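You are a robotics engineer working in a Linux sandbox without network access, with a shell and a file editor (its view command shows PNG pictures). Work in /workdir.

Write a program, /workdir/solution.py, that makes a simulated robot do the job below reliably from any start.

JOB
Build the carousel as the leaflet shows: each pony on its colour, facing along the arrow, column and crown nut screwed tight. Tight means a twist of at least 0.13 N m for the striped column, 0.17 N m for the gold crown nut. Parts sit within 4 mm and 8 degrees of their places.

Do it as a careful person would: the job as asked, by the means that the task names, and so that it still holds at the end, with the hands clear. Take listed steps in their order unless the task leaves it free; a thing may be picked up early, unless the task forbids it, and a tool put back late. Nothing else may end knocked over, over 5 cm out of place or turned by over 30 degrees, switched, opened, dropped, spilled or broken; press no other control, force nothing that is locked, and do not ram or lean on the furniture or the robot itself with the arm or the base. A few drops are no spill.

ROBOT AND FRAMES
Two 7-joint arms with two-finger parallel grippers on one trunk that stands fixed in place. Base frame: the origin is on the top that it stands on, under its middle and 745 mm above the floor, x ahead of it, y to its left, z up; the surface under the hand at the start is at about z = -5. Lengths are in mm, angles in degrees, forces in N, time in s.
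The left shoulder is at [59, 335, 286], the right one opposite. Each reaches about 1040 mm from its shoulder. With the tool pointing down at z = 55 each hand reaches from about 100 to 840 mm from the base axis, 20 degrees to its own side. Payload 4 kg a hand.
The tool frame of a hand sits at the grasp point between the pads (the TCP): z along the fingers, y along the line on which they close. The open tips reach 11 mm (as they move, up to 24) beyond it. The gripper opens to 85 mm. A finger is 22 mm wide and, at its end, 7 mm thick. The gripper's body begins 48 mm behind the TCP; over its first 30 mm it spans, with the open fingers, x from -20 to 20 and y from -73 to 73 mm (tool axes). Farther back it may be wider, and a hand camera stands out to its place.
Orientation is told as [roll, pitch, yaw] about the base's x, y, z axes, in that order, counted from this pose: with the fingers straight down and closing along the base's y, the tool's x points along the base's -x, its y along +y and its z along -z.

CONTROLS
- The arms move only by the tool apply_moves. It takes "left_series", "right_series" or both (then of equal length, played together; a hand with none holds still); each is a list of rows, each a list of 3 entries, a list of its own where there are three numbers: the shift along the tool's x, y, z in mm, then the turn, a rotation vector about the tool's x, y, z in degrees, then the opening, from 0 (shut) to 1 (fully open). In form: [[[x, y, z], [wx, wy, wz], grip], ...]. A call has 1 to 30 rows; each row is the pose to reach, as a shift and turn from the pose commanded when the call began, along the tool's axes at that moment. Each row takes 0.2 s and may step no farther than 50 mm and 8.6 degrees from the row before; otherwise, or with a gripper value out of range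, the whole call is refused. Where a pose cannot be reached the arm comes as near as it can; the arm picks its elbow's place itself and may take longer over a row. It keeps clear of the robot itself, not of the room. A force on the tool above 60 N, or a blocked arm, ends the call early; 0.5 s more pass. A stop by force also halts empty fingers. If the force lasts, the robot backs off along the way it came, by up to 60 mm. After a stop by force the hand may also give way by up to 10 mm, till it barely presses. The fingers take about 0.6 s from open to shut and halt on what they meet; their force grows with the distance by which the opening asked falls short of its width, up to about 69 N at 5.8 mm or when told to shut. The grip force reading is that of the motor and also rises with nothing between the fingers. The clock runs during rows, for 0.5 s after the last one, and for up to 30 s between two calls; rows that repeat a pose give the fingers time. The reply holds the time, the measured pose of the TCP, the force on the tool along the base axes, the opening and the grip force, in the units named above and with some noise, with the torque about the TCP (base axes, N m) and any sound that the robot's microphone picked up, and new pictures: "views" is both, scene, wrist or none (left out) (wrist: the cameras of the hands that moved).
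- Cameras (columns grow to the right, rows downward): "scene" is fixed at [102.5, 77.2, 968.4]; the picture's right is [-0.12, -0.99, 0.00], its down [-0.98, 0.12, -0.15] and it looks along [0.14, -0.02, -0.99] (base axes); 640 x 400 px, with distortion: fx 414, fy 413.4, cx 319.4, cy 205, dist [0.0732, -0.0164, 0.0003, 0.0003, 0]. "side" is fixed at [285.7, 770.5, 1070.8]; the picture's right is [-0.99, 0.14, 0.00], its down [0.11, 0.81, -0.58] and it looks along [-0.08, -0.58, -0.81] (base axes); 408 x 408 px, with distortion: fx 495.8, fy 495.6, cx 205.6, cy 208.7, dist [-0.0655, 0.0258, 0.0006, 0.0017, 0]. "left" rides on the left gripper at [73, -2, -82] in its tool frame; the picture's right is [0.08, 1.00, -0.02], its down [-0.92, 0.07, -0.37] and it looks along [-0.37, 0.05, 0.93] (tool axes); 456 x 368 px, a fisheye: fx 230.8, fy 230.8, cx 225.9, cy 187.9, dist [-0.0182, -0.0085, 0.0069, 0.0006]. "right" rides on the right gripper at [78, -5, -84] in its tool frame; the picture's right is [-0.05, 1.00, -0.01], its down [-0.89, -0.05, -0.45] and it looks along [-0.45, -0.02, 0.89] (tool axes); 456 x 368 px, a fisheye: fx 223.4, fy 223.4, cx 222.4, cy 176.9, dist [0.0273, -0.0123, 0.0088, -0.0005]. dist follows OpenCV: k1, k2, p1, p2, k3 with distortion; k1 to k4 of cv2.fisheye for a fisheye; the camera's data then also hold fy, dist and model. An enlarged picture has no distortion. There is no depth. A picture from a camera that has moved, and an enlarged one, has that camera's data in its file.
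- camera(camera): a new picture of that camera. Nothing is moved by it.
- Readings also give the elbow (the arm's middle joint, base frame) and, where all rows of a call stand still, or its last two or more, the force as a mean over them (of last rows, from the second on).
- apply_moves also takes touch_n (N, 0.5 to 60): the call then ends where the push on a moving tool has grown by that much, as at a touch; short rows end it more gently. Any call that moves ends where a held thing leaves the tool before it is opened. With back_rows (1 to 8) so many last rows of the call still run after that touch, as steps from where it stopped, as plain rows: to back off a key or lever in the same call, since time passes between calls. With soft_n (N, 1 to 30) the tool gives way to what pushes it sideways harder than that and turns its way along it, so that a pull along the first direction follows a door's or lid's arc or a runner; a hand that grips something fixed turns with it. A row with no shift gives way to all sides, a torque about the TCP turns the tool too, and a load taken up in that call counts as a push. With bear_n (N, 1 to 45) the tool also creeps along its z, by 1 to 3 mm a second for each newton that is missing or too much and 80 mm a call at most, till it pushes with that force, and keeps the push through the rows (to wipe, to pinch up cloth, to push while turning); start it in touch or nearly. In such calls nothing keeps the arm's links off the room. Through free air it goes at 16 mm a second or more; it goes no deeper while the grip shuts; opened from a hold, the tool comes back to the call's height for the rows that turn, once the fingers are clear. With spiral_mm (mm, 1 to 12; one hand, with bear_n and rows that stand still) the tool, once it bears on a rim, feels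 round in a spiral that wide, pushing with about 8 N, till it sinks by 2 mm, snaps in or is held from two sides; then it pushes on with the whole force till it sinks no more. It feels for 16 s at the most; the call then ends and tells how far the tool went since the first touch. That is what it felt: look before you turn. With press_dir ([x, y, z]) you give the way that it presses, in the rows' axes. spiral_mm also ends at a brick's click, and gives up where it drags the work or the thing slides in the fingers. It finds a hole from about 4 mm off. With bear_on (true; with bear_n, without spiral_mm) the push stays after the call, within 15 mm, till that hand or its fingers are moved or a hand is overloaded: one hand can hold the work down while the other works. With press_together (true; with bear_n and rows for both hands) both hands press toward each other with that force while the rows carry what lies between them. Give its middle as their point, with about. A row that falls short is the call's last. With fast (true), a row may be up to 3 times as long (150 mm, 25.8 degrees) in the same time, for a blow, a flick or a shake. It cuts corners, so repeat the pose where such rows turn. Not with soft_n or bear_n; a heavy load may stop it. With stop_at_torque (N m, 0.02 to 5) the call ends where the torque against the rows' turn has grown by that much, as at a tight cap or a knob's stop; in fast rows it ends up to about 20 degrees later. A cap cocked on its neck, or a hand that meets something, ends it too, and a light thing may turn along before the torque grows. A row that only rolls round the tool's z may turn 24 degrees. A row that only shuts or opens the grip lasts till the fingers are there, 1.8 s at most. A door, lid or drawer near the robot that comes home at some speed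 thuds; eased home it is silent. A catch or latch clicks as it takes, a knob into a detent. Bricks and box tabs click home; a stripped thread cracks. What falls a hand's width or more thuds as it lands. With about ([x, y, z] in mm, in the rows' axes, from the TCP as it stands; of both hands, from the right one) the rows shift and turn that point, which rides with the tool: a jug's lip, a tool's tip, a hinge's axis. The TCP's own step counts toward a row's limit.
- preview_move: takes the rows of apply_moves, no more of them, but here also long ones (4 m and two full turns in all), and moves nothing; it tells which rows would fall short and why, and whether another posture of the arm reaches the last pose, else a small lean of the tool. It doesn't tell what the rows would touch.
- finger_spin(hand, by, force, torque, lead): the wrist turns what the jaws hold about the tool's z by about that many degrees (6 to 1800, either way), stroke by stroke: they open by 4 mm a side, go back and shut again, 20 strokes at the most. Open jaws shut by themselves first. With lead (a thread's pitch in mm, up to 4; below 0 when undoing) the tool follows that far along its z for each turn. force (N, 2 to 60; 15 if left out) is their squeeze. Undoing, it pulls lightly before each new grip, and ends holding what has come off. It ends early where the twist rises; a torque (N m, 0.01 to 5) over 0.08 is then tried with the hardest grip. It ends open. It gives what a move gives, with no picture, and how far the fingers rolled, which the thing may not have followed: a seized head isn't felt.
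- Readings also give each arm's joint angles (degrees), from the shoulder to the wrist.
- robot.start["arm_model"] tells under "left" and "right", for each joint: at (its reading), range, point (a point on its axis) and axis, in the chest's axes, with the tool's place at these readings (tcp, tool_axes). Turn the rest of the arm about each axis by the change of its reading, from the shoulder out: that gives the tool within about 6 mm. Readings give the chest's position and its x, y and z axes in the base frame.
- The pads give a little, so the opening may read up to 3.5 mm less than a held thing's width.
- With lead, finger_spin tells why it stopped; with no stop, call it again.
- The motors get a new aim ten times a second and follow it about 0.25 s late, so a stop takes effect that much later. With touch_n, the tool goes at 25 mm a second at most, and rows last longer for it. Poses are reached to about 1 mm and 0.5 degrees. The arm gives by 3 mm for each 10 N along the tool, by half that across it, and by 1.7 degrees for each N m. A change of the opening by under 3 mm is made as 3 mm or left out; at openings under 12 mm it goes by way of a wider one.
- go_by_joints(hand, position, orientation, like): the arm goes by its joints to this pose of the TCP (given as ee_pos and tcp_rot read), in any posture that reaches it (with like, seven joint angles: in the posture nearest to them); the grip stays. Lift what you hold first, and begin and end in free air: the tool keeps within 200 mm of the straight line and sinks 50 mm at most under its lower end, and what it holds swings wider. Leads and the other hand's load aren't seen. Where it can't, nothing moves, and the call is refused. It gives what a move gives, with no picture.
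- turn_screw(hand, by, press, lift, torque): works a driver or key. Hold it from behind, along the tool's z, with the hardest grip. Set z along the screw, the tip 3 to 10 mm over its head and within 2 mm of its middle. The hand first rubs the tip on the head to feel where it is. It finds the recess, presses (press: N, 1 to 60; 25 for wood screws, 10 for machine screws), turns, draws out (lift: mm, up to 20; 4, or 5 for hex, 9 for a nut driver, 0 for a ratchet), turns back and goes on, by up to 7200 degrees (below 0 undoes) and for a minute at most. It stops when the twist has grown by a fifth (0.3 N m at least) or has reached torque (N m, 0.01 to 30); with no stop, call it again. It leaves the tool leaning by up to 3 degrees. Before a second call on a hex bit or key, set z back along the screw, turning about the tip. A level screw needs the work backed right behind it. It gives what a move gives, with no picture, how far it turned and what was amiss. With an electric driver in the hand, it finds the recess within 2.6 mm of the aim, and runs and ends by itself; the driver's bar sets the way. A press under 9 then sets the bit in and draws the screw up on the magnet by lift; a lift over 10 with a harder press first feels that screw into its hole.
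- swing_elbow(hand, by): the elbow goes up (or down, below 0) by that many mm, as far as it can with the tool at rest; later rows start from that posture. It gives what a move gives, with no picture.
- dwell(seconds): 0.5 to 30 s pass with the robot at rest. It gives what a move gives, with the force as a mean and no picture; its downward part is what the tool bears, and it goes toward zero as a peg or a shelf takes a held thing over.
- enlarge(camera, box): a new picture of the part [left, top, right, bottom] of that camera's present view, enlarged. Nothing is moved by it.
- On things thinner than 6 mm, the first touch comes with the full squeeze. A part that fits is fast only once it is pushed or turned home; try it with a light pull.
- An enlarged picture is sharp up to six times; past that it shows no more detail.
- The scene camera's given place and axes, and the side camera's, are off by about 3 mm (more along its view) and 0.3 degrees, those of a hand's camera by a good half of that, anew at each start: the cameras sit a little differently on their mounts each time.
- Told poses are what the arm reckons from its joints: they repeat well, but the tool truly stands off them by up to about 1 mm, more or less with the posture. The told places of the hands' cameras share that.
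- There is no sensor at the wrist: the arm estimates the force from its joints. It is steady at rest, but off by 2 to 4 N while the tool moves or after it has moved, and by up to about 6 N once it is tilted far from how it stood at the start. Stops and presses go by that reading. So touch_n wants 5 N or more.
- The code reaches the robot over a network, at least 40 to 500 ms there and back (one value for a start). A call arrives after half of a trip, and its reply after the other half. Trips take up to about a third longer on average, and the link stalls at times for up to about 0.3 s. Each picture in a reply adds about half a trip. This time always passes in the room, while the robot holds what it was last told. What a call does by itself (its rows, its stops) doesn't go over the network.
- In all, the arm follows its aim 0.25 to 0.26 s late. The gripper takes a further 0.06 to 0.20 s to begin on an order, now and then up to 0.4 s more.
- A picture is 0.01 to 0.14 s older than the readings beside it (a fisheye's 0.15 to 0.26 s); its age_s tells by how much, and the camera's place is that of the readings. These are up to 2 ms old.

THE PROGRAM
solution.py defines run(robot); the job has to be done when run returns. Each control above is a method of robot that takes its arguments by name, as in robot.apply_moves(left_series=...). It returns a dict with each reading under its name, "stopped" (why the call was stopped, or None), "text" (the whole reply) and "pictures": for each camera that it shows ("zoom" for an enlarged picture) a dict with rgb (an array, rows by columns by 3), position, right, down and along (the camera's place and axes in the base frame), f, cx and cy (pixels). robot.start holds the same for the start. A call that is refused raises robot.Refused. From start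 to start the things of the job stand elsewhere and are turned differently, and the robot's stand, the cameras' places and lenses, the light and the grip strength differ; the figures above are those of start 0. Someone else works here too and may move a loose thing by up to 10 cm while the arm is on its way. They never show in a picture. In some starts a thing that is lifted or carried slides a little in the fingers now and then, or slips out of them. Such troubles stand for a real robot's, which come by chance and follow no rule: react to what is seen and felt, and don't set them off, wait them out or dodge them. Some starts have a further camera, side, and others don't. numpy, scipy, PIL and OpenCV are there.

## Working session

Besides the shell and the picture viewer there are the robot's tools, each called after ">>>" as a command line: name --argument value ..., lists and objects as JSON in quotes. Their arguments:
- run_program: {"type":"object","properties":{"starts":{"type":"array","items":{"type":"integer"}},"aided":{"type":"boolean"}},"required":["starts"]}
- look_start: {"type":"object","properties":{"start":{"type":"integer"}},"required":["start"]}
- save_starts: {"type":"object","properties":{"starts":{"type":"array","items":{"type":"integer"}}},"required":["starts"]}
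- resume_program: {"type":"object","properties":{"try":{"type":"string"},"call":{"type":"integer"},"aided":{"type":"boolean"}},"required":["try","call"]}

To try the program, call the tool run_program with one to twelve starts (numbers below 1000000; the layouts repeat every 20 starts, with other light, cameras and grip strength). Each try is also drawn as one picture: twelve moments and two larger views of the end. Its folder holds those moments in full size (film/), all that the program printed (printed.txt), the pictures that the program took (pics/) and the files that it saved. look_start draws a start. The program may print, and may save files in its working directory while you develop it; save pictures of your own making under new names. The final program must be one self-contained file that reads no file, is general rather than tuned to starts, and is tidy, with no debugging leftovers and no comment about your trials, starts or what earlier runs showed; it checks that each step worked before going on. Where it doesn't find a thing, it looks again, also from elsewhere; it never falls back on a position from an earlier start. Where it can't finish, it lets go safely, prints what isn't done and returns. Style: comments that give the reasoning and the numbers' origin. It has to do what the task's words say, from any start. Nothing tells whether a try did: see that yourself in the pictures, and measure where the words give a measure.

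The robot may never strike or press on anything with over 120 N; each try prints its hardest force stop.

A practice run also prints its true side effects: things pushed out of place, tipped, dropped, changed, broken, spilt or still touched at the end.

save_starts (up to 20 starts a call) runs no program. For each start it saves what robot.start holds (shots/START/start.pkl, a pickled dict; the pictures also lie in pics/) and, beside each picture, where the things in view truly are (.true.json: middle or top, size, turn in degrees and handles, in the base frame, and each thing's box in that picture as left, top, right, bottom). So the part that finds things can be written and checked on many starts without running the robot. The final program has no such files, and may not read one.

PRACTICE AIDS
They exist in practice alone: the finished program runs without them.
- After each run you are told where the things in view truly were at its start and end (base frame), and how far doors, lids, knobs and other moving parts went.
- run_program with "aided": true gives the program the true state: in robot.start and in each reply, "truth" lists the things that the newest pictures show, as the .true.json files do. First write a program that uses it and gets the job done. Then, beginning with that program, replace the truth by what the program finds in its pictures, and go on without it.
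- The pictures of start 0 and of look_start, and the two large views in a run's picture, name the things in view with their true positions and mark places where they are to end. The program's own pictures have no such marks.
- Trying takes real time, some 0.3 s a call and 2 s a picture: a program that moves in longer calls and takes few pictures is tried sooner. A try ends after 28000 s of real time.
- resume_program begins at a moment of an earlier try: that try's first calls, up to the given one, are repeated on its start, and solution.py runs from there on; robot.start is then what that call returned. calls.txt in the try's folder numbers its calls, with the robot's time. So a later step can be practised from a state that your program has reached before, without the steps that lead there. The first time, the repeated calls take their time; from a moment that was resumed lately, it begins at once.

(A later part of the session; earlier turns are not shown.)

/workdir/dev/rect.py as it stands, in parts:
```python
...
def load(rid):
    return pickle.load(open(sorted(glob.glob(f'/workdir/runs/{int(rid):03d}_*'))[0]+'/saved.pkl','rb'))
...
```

View /workdir/start0/pics/000_scene.png

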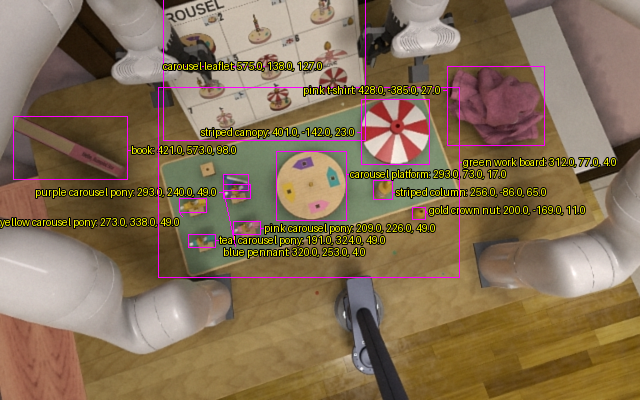

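```bash
cd /workdir; cat dev/base.py | head -120; cat dev/ms.py; cat dev/mont.py; python3 - <<'E'
import json
d=json.load(open('shots/0/pics/000_scene.true.json')) if False else None
import glob
print(glob.glob('shots/0/*')+glob.glob('shots/0/pics/*'))
E
```

```text
import math
import pickle
import cv2
import numpy as np
from scipy.spatial.transform import Rotation as Rot

np.set_printoptions(precision=2, suppress=True, linewidth=200)
DOWN = np.diag([-1.0, 1.0, -1.0])
UP = np.array([0.0, 0.0, 1.0])

def unit(v):
    v = np.asarray(v, float)
    return v / np.linalg.norm(v)

def turn(axis, deg):
    return Rot.from_rotvec(unit(axis) * math.radians(deg)).as_matrix()

def from_rpy(rpy):
    return Rot.from_euler("xyz", rpy, degrees=True).as_matrix() @ DOWN

def to_rpy(R):
    return Rot.from_matrix(R @ DOWN).as_euler("xyz", degrees=True)

class Hand:
    def __init__(self, robot, side):
        self.robot, self.side = robot, side
        self.read(robot.start)
        self.grip = min(1.0, self.width / 85)
    def read(self, r):
        s = self.side
        self.last = r
        self.p = np.array(r[s + "_ee_pos"], float)
        self.R = from_rpy(r[s + "_tcp_rot"])
        self.width = r[s + "_grip_width"]
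        self.force = np.array(r[s + "_wrist_force"], float)
        self.torque = np.array(r[s + "_ft_torque"], float)
        self.q = np.array(r[s + "_joint angles"], float)
        return r
    def rows(self, p, R, grip=None, step=45.0, astep=8.0):
        g = self.grip if grip is None else grip
        d = self.R.T @ (np.asarray(p, float) - self.p)
        w = Rot.from_matrix(self.R.T @ R).as_rotvec(degrees=True)
        n = max(1, math.ceil(np.linalg.norm(d) / step), math.ceil(np.linalg.norm(w) / astep))
        return [[(d * k / n).tolist(), (w * k / n).tolist(), g] for k in range(1, n + 1)]
    def play(self, rows, **kw):
        self.grip = rows[-1][2]
        return self.read(self.robot.apply_moves(**{self.side + "_series": rows}, **kw))
    def move(self, p=None, R=None, grip=None, step=45.0, astep=8.0, **kw):
        p = self.p.copy() if p is None else p
        R = self.R.copy() if R is None else R
        while True:
            rows = self.rows(p, R, grip, step, astep)
            r = self.play(rows[:30], **kw)
            if r["stopped"]: print(self.side, "STOP", r["stopped"])
            if len(rows) <= 30 or r["stopped"]:
                return r
    def jaws(self, mm):
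        return self.play([[[0, 0, 0], [0, 0, 0], mm / 85.0]])
    def show(self, tag=""):
        print(tag, self.side, "p", self.p.round(1), "rpy", to_rpy(self.R).round(1), "w", self.width, "F", self.force, "T", self.torque, "q7", self.q[6], "t", self.last["clock"])

def project(pic, P):
    P = np.asarray(P, float)
    d = P - np.asarray(pic["position"])
    x, y, z = d @ np.asarray(pic["right"]), d @ np.asarray(pic["down"]), d @ np.asarray(pic["along"])
    model = pic.get("model")
    k = pic.get("dist")
    if model == "fisheye":
        r = np.hypot(x, y) + 1e-9
        t = np.arctan2(r, z)
        s = t * (1 + k[0] * t**2 + k[1] * t**4 + k[2] * t**6 + k[3] * t**8) / r
        a, b = x * s, y * s
    else:
        a, b = x / z, y / z
        if model == "radial":
            r2 = a * a + b * b
            s = 1 + k[0] * r2 + k[1] * r2**2 + k[4] * r2**3
            a, b = a * s + 2 * k[2] * a * b + k[3] * (r2 + 2 * a * a), b * s + k[2] * (r2 + 2 * b * b) + 2 * k[3] * a * b
    return np.stack([pic["cx"] + pic["f"] * a, pic["cy"] + pic.get("fy", pic["f"]) * b], -1)

def truth(r, key):
    for t in r["truth"]:
        if key in t["name"]:
            return t

SAVED = {}
def keep(name, r, cam=None):
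    pic = r["pictures"][cam or list(r["pictures"])[0]]
    SAVED[name] = dict(pic, readings={k: v for k, v in r.items() if k != "pictures"})
    pickle.dump(SAVED, open("saved.pkl", "wb"))
    return pic

def zoom_at(robot, cam, pic, P, half):
    u, v = project(pic, P)
    h = pic["f"] * half / np.linalg.norm(np.asarray(P) - pic["position"])
    H, W = pic["rgb"].shape[:2]
    box = [max(0, u - h), max(0, v - h), min(W, u + h), min(H, v + h)]
    return robot.enlarge(camera=cam, box=[int(round(b)) for b in box])

def cam_in_tool(robot, side):
    s = robot.start
    pic = s["pictures"][side] if side in s["pictures"] else robot.camera(camera=side)["pictures"][side]
    R = from_rpy(s[side + "_tcp_rot"]); p = np.array(s[side + "_ee_pos"])
    return dict(pic, position=R.T @ (pic["position"] - p), right=R.T @ pic["right"], down=R.T @ pic["down"], along=R.T @ pic["along"])

def cam_now(h):
    if not hasattr(h, "cam"): h.cam = cam_in_tool(h.robot, h.side)
    c = h.cam
    return dict(c, position=h.p + h.R @ c["position"], right=h.R @ c["right"], down=h.R @ c["down"], along=h.R @ c["along"])

def hz(h, name, P, half):
    return keep(name, zoom_at(h.robot, h.side, cam_now(h), P, half))

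def turns(axis, rad):
    """Rotation matrices about one axis for an array of angles."""
    return Rot.from_rotvec(np.outer(rad, axis)).as_matrix()

class Chain:
    def __init__(self, start, side):
        model = start["arm_model"][side]
# montage of saved pictures: ms.py RUN[:start],... cols scale rot names...
import sys, pickle, cv2, glob, fnmatch
sys.path.insert(0,'/workdir/dev')
from mont import mont
def dirs(spec):
    out=[]
    for rid in spec.split(','):
        a,_,b=rid.partition(':')
        out+=sorted(glob.glob(f'/workdir/runs/{int(a):03d}_start{b or "*"}'),key=lambda d:int(d.split('start')[-1]))
    return out
if __name__=='__main__':
  ims=[]
  for run in dirs(sys.argv[1]):
    S=pickle.load(open(run+'/saved.pkl','rb'))
    for pat in sys.argv[5:]:
        for n in S:
            if fnmatch.fnmatch(n,pat) and 'rgb' in S[n]:
                im=S[n]['rgb'][:,:,::-1].copy()
                if sys.argv[4]=='1': im=im[::-1,::-1].copy()
                cv2.putText(im,run.split('start')[-1]+' '+n,(3,20),0,0.8,(0,255,255),2)
                ims.append(im)
  mont(ims,'/workdir/tmp/m.png',int(sys.argv[2]),scale=float(sys.argv[3]))
import sys, cv2, numpy as np, glob, os
def mont(files, out, cols=3, size=None, scale=1.0):
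    ims=[cv2.imread(f) if isinstance(f,str) else f for f in files]
    ims=[cv2.resize(i,None,fx=scale,fy=scale,interpolation=cv2.INTER_CUBIC if scale>1 else cv2.INTER_AREA) for i in ims]
    H=max(i.shape[0] for i in ims); W=max(i.shape[1] for i in ims)
    rows=(len(ims)+cols-1)//cols
    M=np.zeros((rows*H,cols*W,3),np.uint8)
    for k,i in enumerate(ims):
        y,x=(k//cols)*H,(k%cols)*W
        M[y:y+i.shape[0],x:x+i.shape[1]]=i
        if isinstance(files[k],str): cv2.putText(M,os.path.basename(files[k])[:-4],(x+3,y+14),0,0.5,(0,255,255),1)
    cv2.imwrite(out,M)
if __name__=='__main__':
    mont(sys.argv[3:],'/workdir/tmp/m.png',int(sys.argv[1]),scale=float(sys.argv[2]))
['shots/0/start.pkl', 'shots/0/pics', 'shots/0/pics/000_scene.png', 'shots/0/pics/000_left.json', 'shots/0/pics/000_left.png', 'shots/0/pics/000_side.true.json', 'shots/0/pics/000_scene.json', 'shots/0/pics/000_scene.true.json', 'shots/0/pics/000_right.true.json', 'shots/0/pics/000_right.png', 'shots/0/pics/000_left.true.json', 'shots/0/pics/000_side.json', 'shots/0/pics/000_right.json', 'shots/0/pics/000_side.png']
```

```bash
cd /workdir; cat dev/e5.py | head -70; sed -n 1,200p runs/008_start0/printed.txt | cut -c1-150 | awk 'NR%2==1' | head -60; cat shots/0/pics/000_scene.true.json | head -c 900
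```

```text
def run(robot):
    H = Hand(robot, "right")
    say(H, robot.finger_spin(hand="right", by=720, force=15, lead=2.0), "spin")
    tr(robot, "column", "platform", "board")
    p0 = np.array([292.3, 73.2, 120])
    R = from_rpy([0, 0, -100])
    H.jaws(42)
    for lim in (0.12, 0.2, 0.3, 0.4, 0.6, 1.0, 2.0):
        H.move(p0, R)
        H.jaws(0); H.show("grip")
        rows = [[[0, 0, 0], [0, 0, 0], 0]] * 3 + [[[0, 0, 0], [0, 0, 3 * (k + 1)], 0] for k in range(27)]
        r = H.play(rows, bear_n=12 if lim < 0.9 else 25, stop_at_torque=lim)
        print(lim, r["stopped"], extra(r) if not r["stopped"] else ""); H.show("turned")
        H.read(robot.dwell(seconds=1)); H.show("dwell")
        unload(H)
        H.jaws(42)
        tr(robot, "column", "platform", "board")
spin |  | None | {'fingers rolled': 577.0, 'strokes': 11}
   truth column ([290.0, 73.0, 88.0], -64.0, 0)
   truth board ([317.0, 86.0, 4.0], -80.0, 0)
0.12 stopped in row 5 (right hand): the torque grew by the amount asked; the commanded pose is now the measured one 
dwell right p [292.9  73.7 120. ] rpy [  -0.1   -0.1 -100.6] w 28.4 F [ 1.2 -2.   0.3] T [ 0.35 -0.17 -0.13] q7 9.9 t 208.2
   truth platform ([293.0, 73.0, 17.0], 75.0, 0)
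grip right p [292.8  73.5 120.5] rpy [  0.   -0.1 -99.9] w 28.4 F [-1.8 -1.9 -1.4] T [ 0.27 -0.3  -0.17] q7 10.4 t 212.2
turned right p [293.2  75.6 120.2] rpy [   0.1    0.3 -102.6] w 28.4 F [ 0.  -2.2  1. ] T [ 0.26 -0.11 -0.19] q7 8.1 t 214.1
   truth column ([293.0, 75.0, 88.0], -67.0, 0)
   truth board ([318.0, 86.0, 4.0], -81.0, 0)
0.3 stopped in row 6 (right hand): the torque grew by the amount asked; the commanded pose is now the measured one 
dwell right p [292.3  74.7 120.4] rpy [   0.1    0.1 -102.8] w 28.7 F [-2.  -1.7  0.2] T [ 0.19 -0.3  -0.1 ] q7 7.8 t 223.9
   truth platform ([293.0, 76.0, 17.0], 70.0, 0)
grip right p [292.2  74.  120.8] rpy [   0.2   -0.2 -100.2] w 28.7 F [-1.4 -0.2  2. ] T [ 0.35 -0.41 -0.01] q7 9.8 t 228.6
turned right p [292.6  73.7 120.8] rpy [   0.2    0.1 -106.2] w 28.7 F [-1.6 -2.5  1.2] T [ 0.52 -0.43 -0.14] q7 4.9 t 230.8
   truth column ([294.0, 76.0, 88.0], -75.0, 0)
   truth board ([318.0, 86.0, 4.0], -81.0, 0)
0.6 None {}
dwell right p [293.3  75.2 119.5] rpy [ -0.3   0.5 179.4] w 29.3 F [-0.1 -1.9 12.2] T [ 0.18 -0.08  0.36] q7 -56.5 t 246.0
   truth platform ([297.0, 74.0, 17.0], -15.0, 0)
grip right p [293.2  72.7 120.1] rpy [   0.4    0.3 -100.4] w 28.4 F [ 2.3 -3.   0.2] T [ 0.3  -0.02  0.01] q7 9.3 t 255.0
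turned right p [293.3  79.9 110.7] rpy [ -1.5   0.9 179.9] w 28.4 F [-0.6  1.1 23.5] T [ 0.32 -0.04  0.42] q7 -55.6 t 266.2
   truth column ([294.0, 75.0, 88.0], -166.0, 0)
   truth board ([317.0, 85.0, 4.0], -81.0, 0)
2.0 None {}
dwell right p [294.4  78.  115. ] rpy [ -1.1   0.8 179.5] w 29.3 F [-0.2 -1.6 24.7] T [ 0.5  -0.17  0.39] q7 -56.1 t 286.1
   truth platform ([296.0, 76.0, 17.0], -69.0, 0)
{"time_s": 0.0, "things": [{"name": "pink carousel pony", "centre": [209.0, 226.0, 49.0], "size": [59.0, 12.0, 97.0], "yaw": -80.0, "tilt": 5, "foot_top_z": [-2.0, 100.0], "box": [233, 221, 260, 234]}, {"name": "teal carousel pony", "centre": [191.0, 324.0, 49.0], "size": [59.0, 12.0, 97.0], "yaw": -80.0, "tilt": 5, "foot_top_z": [-2.0, 100.0], "box": [188, 234, 215, 247]}, {"name": "purple carousel pony", "centre": [293.0, 240.0, 49.0], "size": [59.0, 12.0, 97.0], "yaw": -80.0, "tilt": 7, "foot_top_z": [-3.0, 101.0], "box": [223, 184, 250, 198]}, {"name": "yellow carousel pony", "centre": [273.0, 338.0, 49.0], "size": [59.0, 12.0, 97.0], "yaw": -80.0, "tilt": 7, "foot_top_z": [-3.0, 101.0], "box": [179, 198, 206, 212]}, {"name": "striped canopy", "centre": [401.0, -142.0, 23.0], "size": [159.0, 159.0, 45.0], "yaw": 44.0, "tilt": 0, "foot_top_z": [0.0, 46.0], "box": [361, 99, 429, 164]},
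```

```bash
cd /workdir; cat dev/e6.py | head -70; wc runs/009_start0/printed.txt; cut -c1-170 runs/009_start0/printed.txt | head -40; grep -n "bear_n" dev/e4.py dev/e3.py
```

```text
import pickle
np.set_printoptions(precision=2, suppress=True, linewidth=200)
SAVED = {}
def project(pic, P):
    d = np.asarray(P, float) - np.asarray(pic["position"])
    x, y, z = d @ np.asarray(pic["right"]), d @ np.asarray(pic["down"]), d @ np.asarray(pic["along"])
    if pic.get("model") == "fisheye":
        r = np.hypot(x, y) + 1e-9; t = np.arctan2(r, z); k = pic["dist"]
        s = t * (1 + k[0] * t**2 + k[1] * t**4 + k[2] * t**6) / r
    else:
        s = 1 / z
    return np.stack([pic["cx"] + pic["f"] * x * s, pic["cy"] + pic["f"] * y * s], -1)
def zoom(robot, name, cam, pic, P, half, arm=None):
    u, v = project(pic, P)
    h = pic["f"] * half / np.linalg.norm(np.asarray(P) - pic["position"])
    H, W = pic["rgb"].shape[:2]
    box = [int(round(b)) for b in [max(0, u - h), max(0, v - h), min(W, u + h), min(H, v + h)]]
    try: r = robot.enlarge(camera=cam, box=box)
    except robot.Refused as e:
        print(name, box, e); return
    SAVED[name] = dict(r["pictures"]["zoom"], truth=r["truth"], camera=cam, box=box, tool=arm and arm.pose, width=arm and arm.width)
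def hz(a, name, P, half):
    c = a.pose @ a.mount
    zoom(a.robot, name, a.side, dict(a.lens, position=c[:3, 3], right=c[:3, 0], down=c[:3, 1], along=c[:3, 2]), P, half, a)
def run(robot):
    L, R = Arm(robot, "left"), Arm(robot, "right")
    T = lambda k: [t for t in robot.start["truth"] if k in t["name"]][0]
    C = lambda k: np.array(T(k)["centre"])
    down = lambda p, yaw: upright(p, yaw) @ POINTING_DOWN
    park = {L: down([200, 572, 380], 150), R: down([200, -572, 380], -150)}
    for a in (L, R): a.travel(park[a], 330)
    sc = robot.start["pictures"]["scene"]
    B = upright(C("board"), T("board")["yaw"])
    zoom(robot, "s_all", "scene", sc, [300, 0, 0], 480)
    zoom(robot, "s_left", "scene", sc, place(B, [-220, 20, 0]), 190)
    zoom(robot, "s_right", "scene", sc, place(B, [170, -70, 0]), 230)
    zoom(robot, "s_leaf", "scene", sc, C("leaflet"), 170)
    pl = C("platform")
    for a, s in ((R, -1), (L, 1)):
        n = a.side[0]
        a.travel(down(pl + [-50, -s * 30, 170], 180 - s * 40))
        hz(a, n + "_plat1", pl, 100)
        hz(a, n + "_fing", place(a.pose, [0, 0, 5]), 62)
        hz(a, n + "_f1", place(a.pose, [0, 45, 2]), 20)
        hz(a, n + "_f2", place(a.pose, [0, -45, 2]), 20)
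        if a is R: hz(a, "r_col1", C("column"), 80); hz(a, "r_can1", C("canopy"), 100)
        else: hz(a, "l_ponies", place(B, [-220, -30, 40]), 110)
        a.travel(down(pl + [-40, s * 70, 170], 180 + s * 30))
        hz(a, n + "_plat2", pl, 100)
        if a is R:
            hz(a, "r_col2", C("column"), 80); hz(a, "r_can2", C("canopy"), 100)
            p = C("nut") + [0, 30, 200]
            if a.chain.posture(down(p, 180))[1] < 9: a.travel(down(p, 180))
            hz(a, "r_nut", C("nut"), 50)
        else:
            a.travel(down(place(B, [-200, 0, 220]), 180))
            hz(a, "l_wide", place(B, [-220, 10, 0]), 170)
            hz(a, "l_pen", C("pennant"), 55)
            hz(a, "l_yel", C("yellow"), 55)
            hz(a, "l_teal", C("teal"), 55)
        if a is R: a.travel(park[a], 330)
    pickle.dump(SAVED, open("saved.pkl", "wb"))
  15  229 1140 runs/009_start0/printed.txt
left travel [0.71 0.  ] [-60.  -5.  -0.  98.   0.  87.  90.] [-50.  -5.   9.  98.   1.  87.  89.] 7.1
right travel [0.81 0.28] [-60.  -5.  -0.  98.  -0.  87.  90.] [-39.  -6.  19.  98.   2.  87.  88.] 14.3
right travel [2.4  0.51] [ 67.  28.   0.  92.   0.  59. -27.] [ -76.  -46. -109.   91.  -44.   76.   13.] 6.6
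right travel [0.64 0.17] [ 60.  18.  -0. 108.   0.  53. -90.] [-72. -44. -94. 107. -46.  75. -39.] 7.0
right travel [0.81 0.37] [ 54.  -2.   0. 129.   0.  54. -54.] [-45. -22. -74. 127. -25.  61. -15.] 4.1
right travel [1.   0.17] [-60.  -5.  -0.  98.  -0.  87.  90.] [-11.  -8.  42.  98.   5.  88.  83.] 4.2
left travel [0.79 0.42] [ 57.  13.  -0. 116.   0.  51. -17.] [-70. -36. -96. 114. -39.  67.  30.] 33.2
left travel [0.92 0.32] [ 44.   5.  -0. 127.  -0.  48. -74.] [-73. -41. -76. 126. -43.  72. -13.] 5.9
left travel [1.05 0.25] [ 14.  -5.  -0. 128.   0.  57. -14.] [-68. -15. -65. 127. -16.  60.  12.] 3.1
0.3 [0. 0. 0.] [ 0.   0.  -0.1]
0.6 [1.1 0.7 0. ] [0. 0. 0.]
0.9 [1.  0.7 0. ] [ 0.   0.1 -0.1]
0.6 [-0.1  0.7 -0.2] [ 0.   0.1 -0.1]
0.3 [ 0.   0.7 -0.1] [-0.   0.1  0.4]
0 [ 0.8 -0.3 -0.1] [ 0.1 -0.5 -0.1]
dev/e4.py:27:    say(H, H.play(STILL(H), bear_n=10, spiral_mm=4), "spiral")
```

```bash
cd /workdir; cut -c1-170 runs/010_start4/printed.txt | head -12; sed -n 20,60p dev/e4.py; cut -c1-150 runs/007_start0/printed.txt | sed -n 8,40p
```

```text
    H.move([col[0], col[1], 160], R)
    H.move([pl[0], pl[1], 160], R)
    H.move([pl[0], pl[1], 149], R); H.show()
    hz(L, "a", [pl[0], pl[1], 40], 40)
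    hz(H, "a2", [pl[0], pl[1], 70], 50)
    say(H, H.move([pl[0], pl[1], 125], R, touch_n=6), "touch")
    hz(L, "b", [pl[0], pl[1], 40], 40)
    say(H, H.play(STILL(H), bear_n=10, spiral_mm=4), "spiral")
    hz(L, "c", [pl[0], pl[1], 40], 40)
    for i in range(3):
        r = robot.finger_spin(hand="right", by=720, force=25, torque=0.25, lead=2.5)
        say(H, r, "spin")
        hz(L, f"d{i}", [pl[0], pl[1], 40], 40)
        tr(robot, "column", "platform")
    print(r["text"])
 right p [293.5  75.  137.6] rpy [  0.1   0.1 -10.2] w 9.6 F [-3.3 -8.1 31.3] T [-0.15  0.05 -0.05] q [ 37.1  37.1 -35.8  95.9  25.3  55.1  87.8] t 19
8 137.2 -18.1 27.4 [-0.03 -0.07 -0.06 -0.07] -0.06 
16 136.6 -26.0 29.6 [-0.09 -0.1  -0.1  -0.12] -0.1 
24 136.4 -34.0 27.1 [-0.03 -0.06 -0.06 -0.05] -0.05 
32 136.3 -41.8 25.9 [-0.05 -0.06 -0.07 -0.07] -0.06 
40 136.2 -49.7 26.0 [-0.04 -0.06 -0.06 -0.06] -0.06 
48 136.1 -58.1 26.9 [0.08 0.04 0.03 0.04] 0.05 
   truth column ([292.0, 78.0, 89.0], -96.0, 0)
   truth platform ([292.0, 78.0, 17.0], -83.0, 0)
56 135.9 -66.1 25.0 [0.05 0.04 0.05 0.02] 0.04 
64 135.9 -73.8 26.4 [-0.03 -0.05 -0.04 -0.06] -0.04 
72 135.8 -82.1 27.1 [-0.09 -0.09 -0.1  -0.09] -0.09 
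80 135.8 -89.7 27.0 [-0.09 -0.09 -0.1  -0.1 ] -0.1 
88 135.7 -97.9 24.4 [0.04 0.03 0.03 0.02] 0.03 
96 135.7 -105.9 23.0 [ 0.   -0.02 -0.01 -0.03] -0.02 
   truth column ([294.0, 80.0, 88.0], -143.0, 0)
   truth platform ([294.0, 80.0, 17.0], -83.0, 0)
104 135.5 -114.1 24.9 [0.05 0.03 0.03 0.04] 0.04 
112 135.4 -122.0 24.3 [-0.03 -0.03 -0.06 -0.04] -0.04 
120 135.3 -130.0 24.8 [-0.02 -0.06 -0.03 -0.06] -0.04 
128 135.2 -138.0 24.4 [-0.02 -0.05 -0.03 -0.03] -0.03 
136 135.1 -146.0 21.1 [0.07 0.06 0.05 0.04] 0.06 
144 135.1 -153.7 19.3 [ 0.01  0.01 -0.01 -0.01] 0.0 
   truth column ([295.0, 80.0, 88.0], 170.0, 0)
   truth platform ([295.0, 80.0, 17.0], -83.0, 0)
152 135.2 -161.8 21.8 [ 0.01 -0.02 -0.02 -0.03] -0.02 
160 135.0 -170.0 21.4 [ 0.03  0.   -0.02 -0.02] -0.0 
168 134.8 -177.9 21.4 [-0.08 -0.13 -0.14 -0.15] -0.12 
176 134.3 174.3 20.8 [ 0.01 -0.05 -0.05 -0.06] -0.04 
184 134.0 166.4 22.8 [0.09 0.04 0.04 0.04] 0.05 
192 133.6 158.0 21.5 [ 0.04 -0.02 -0.02 -0.02] -0.0 
   truth column ([296.0, 78.0, 88.0], 136.0, 0)
   truth platform ([296.0, 78.0, 17.0], -84.0, 0)
```

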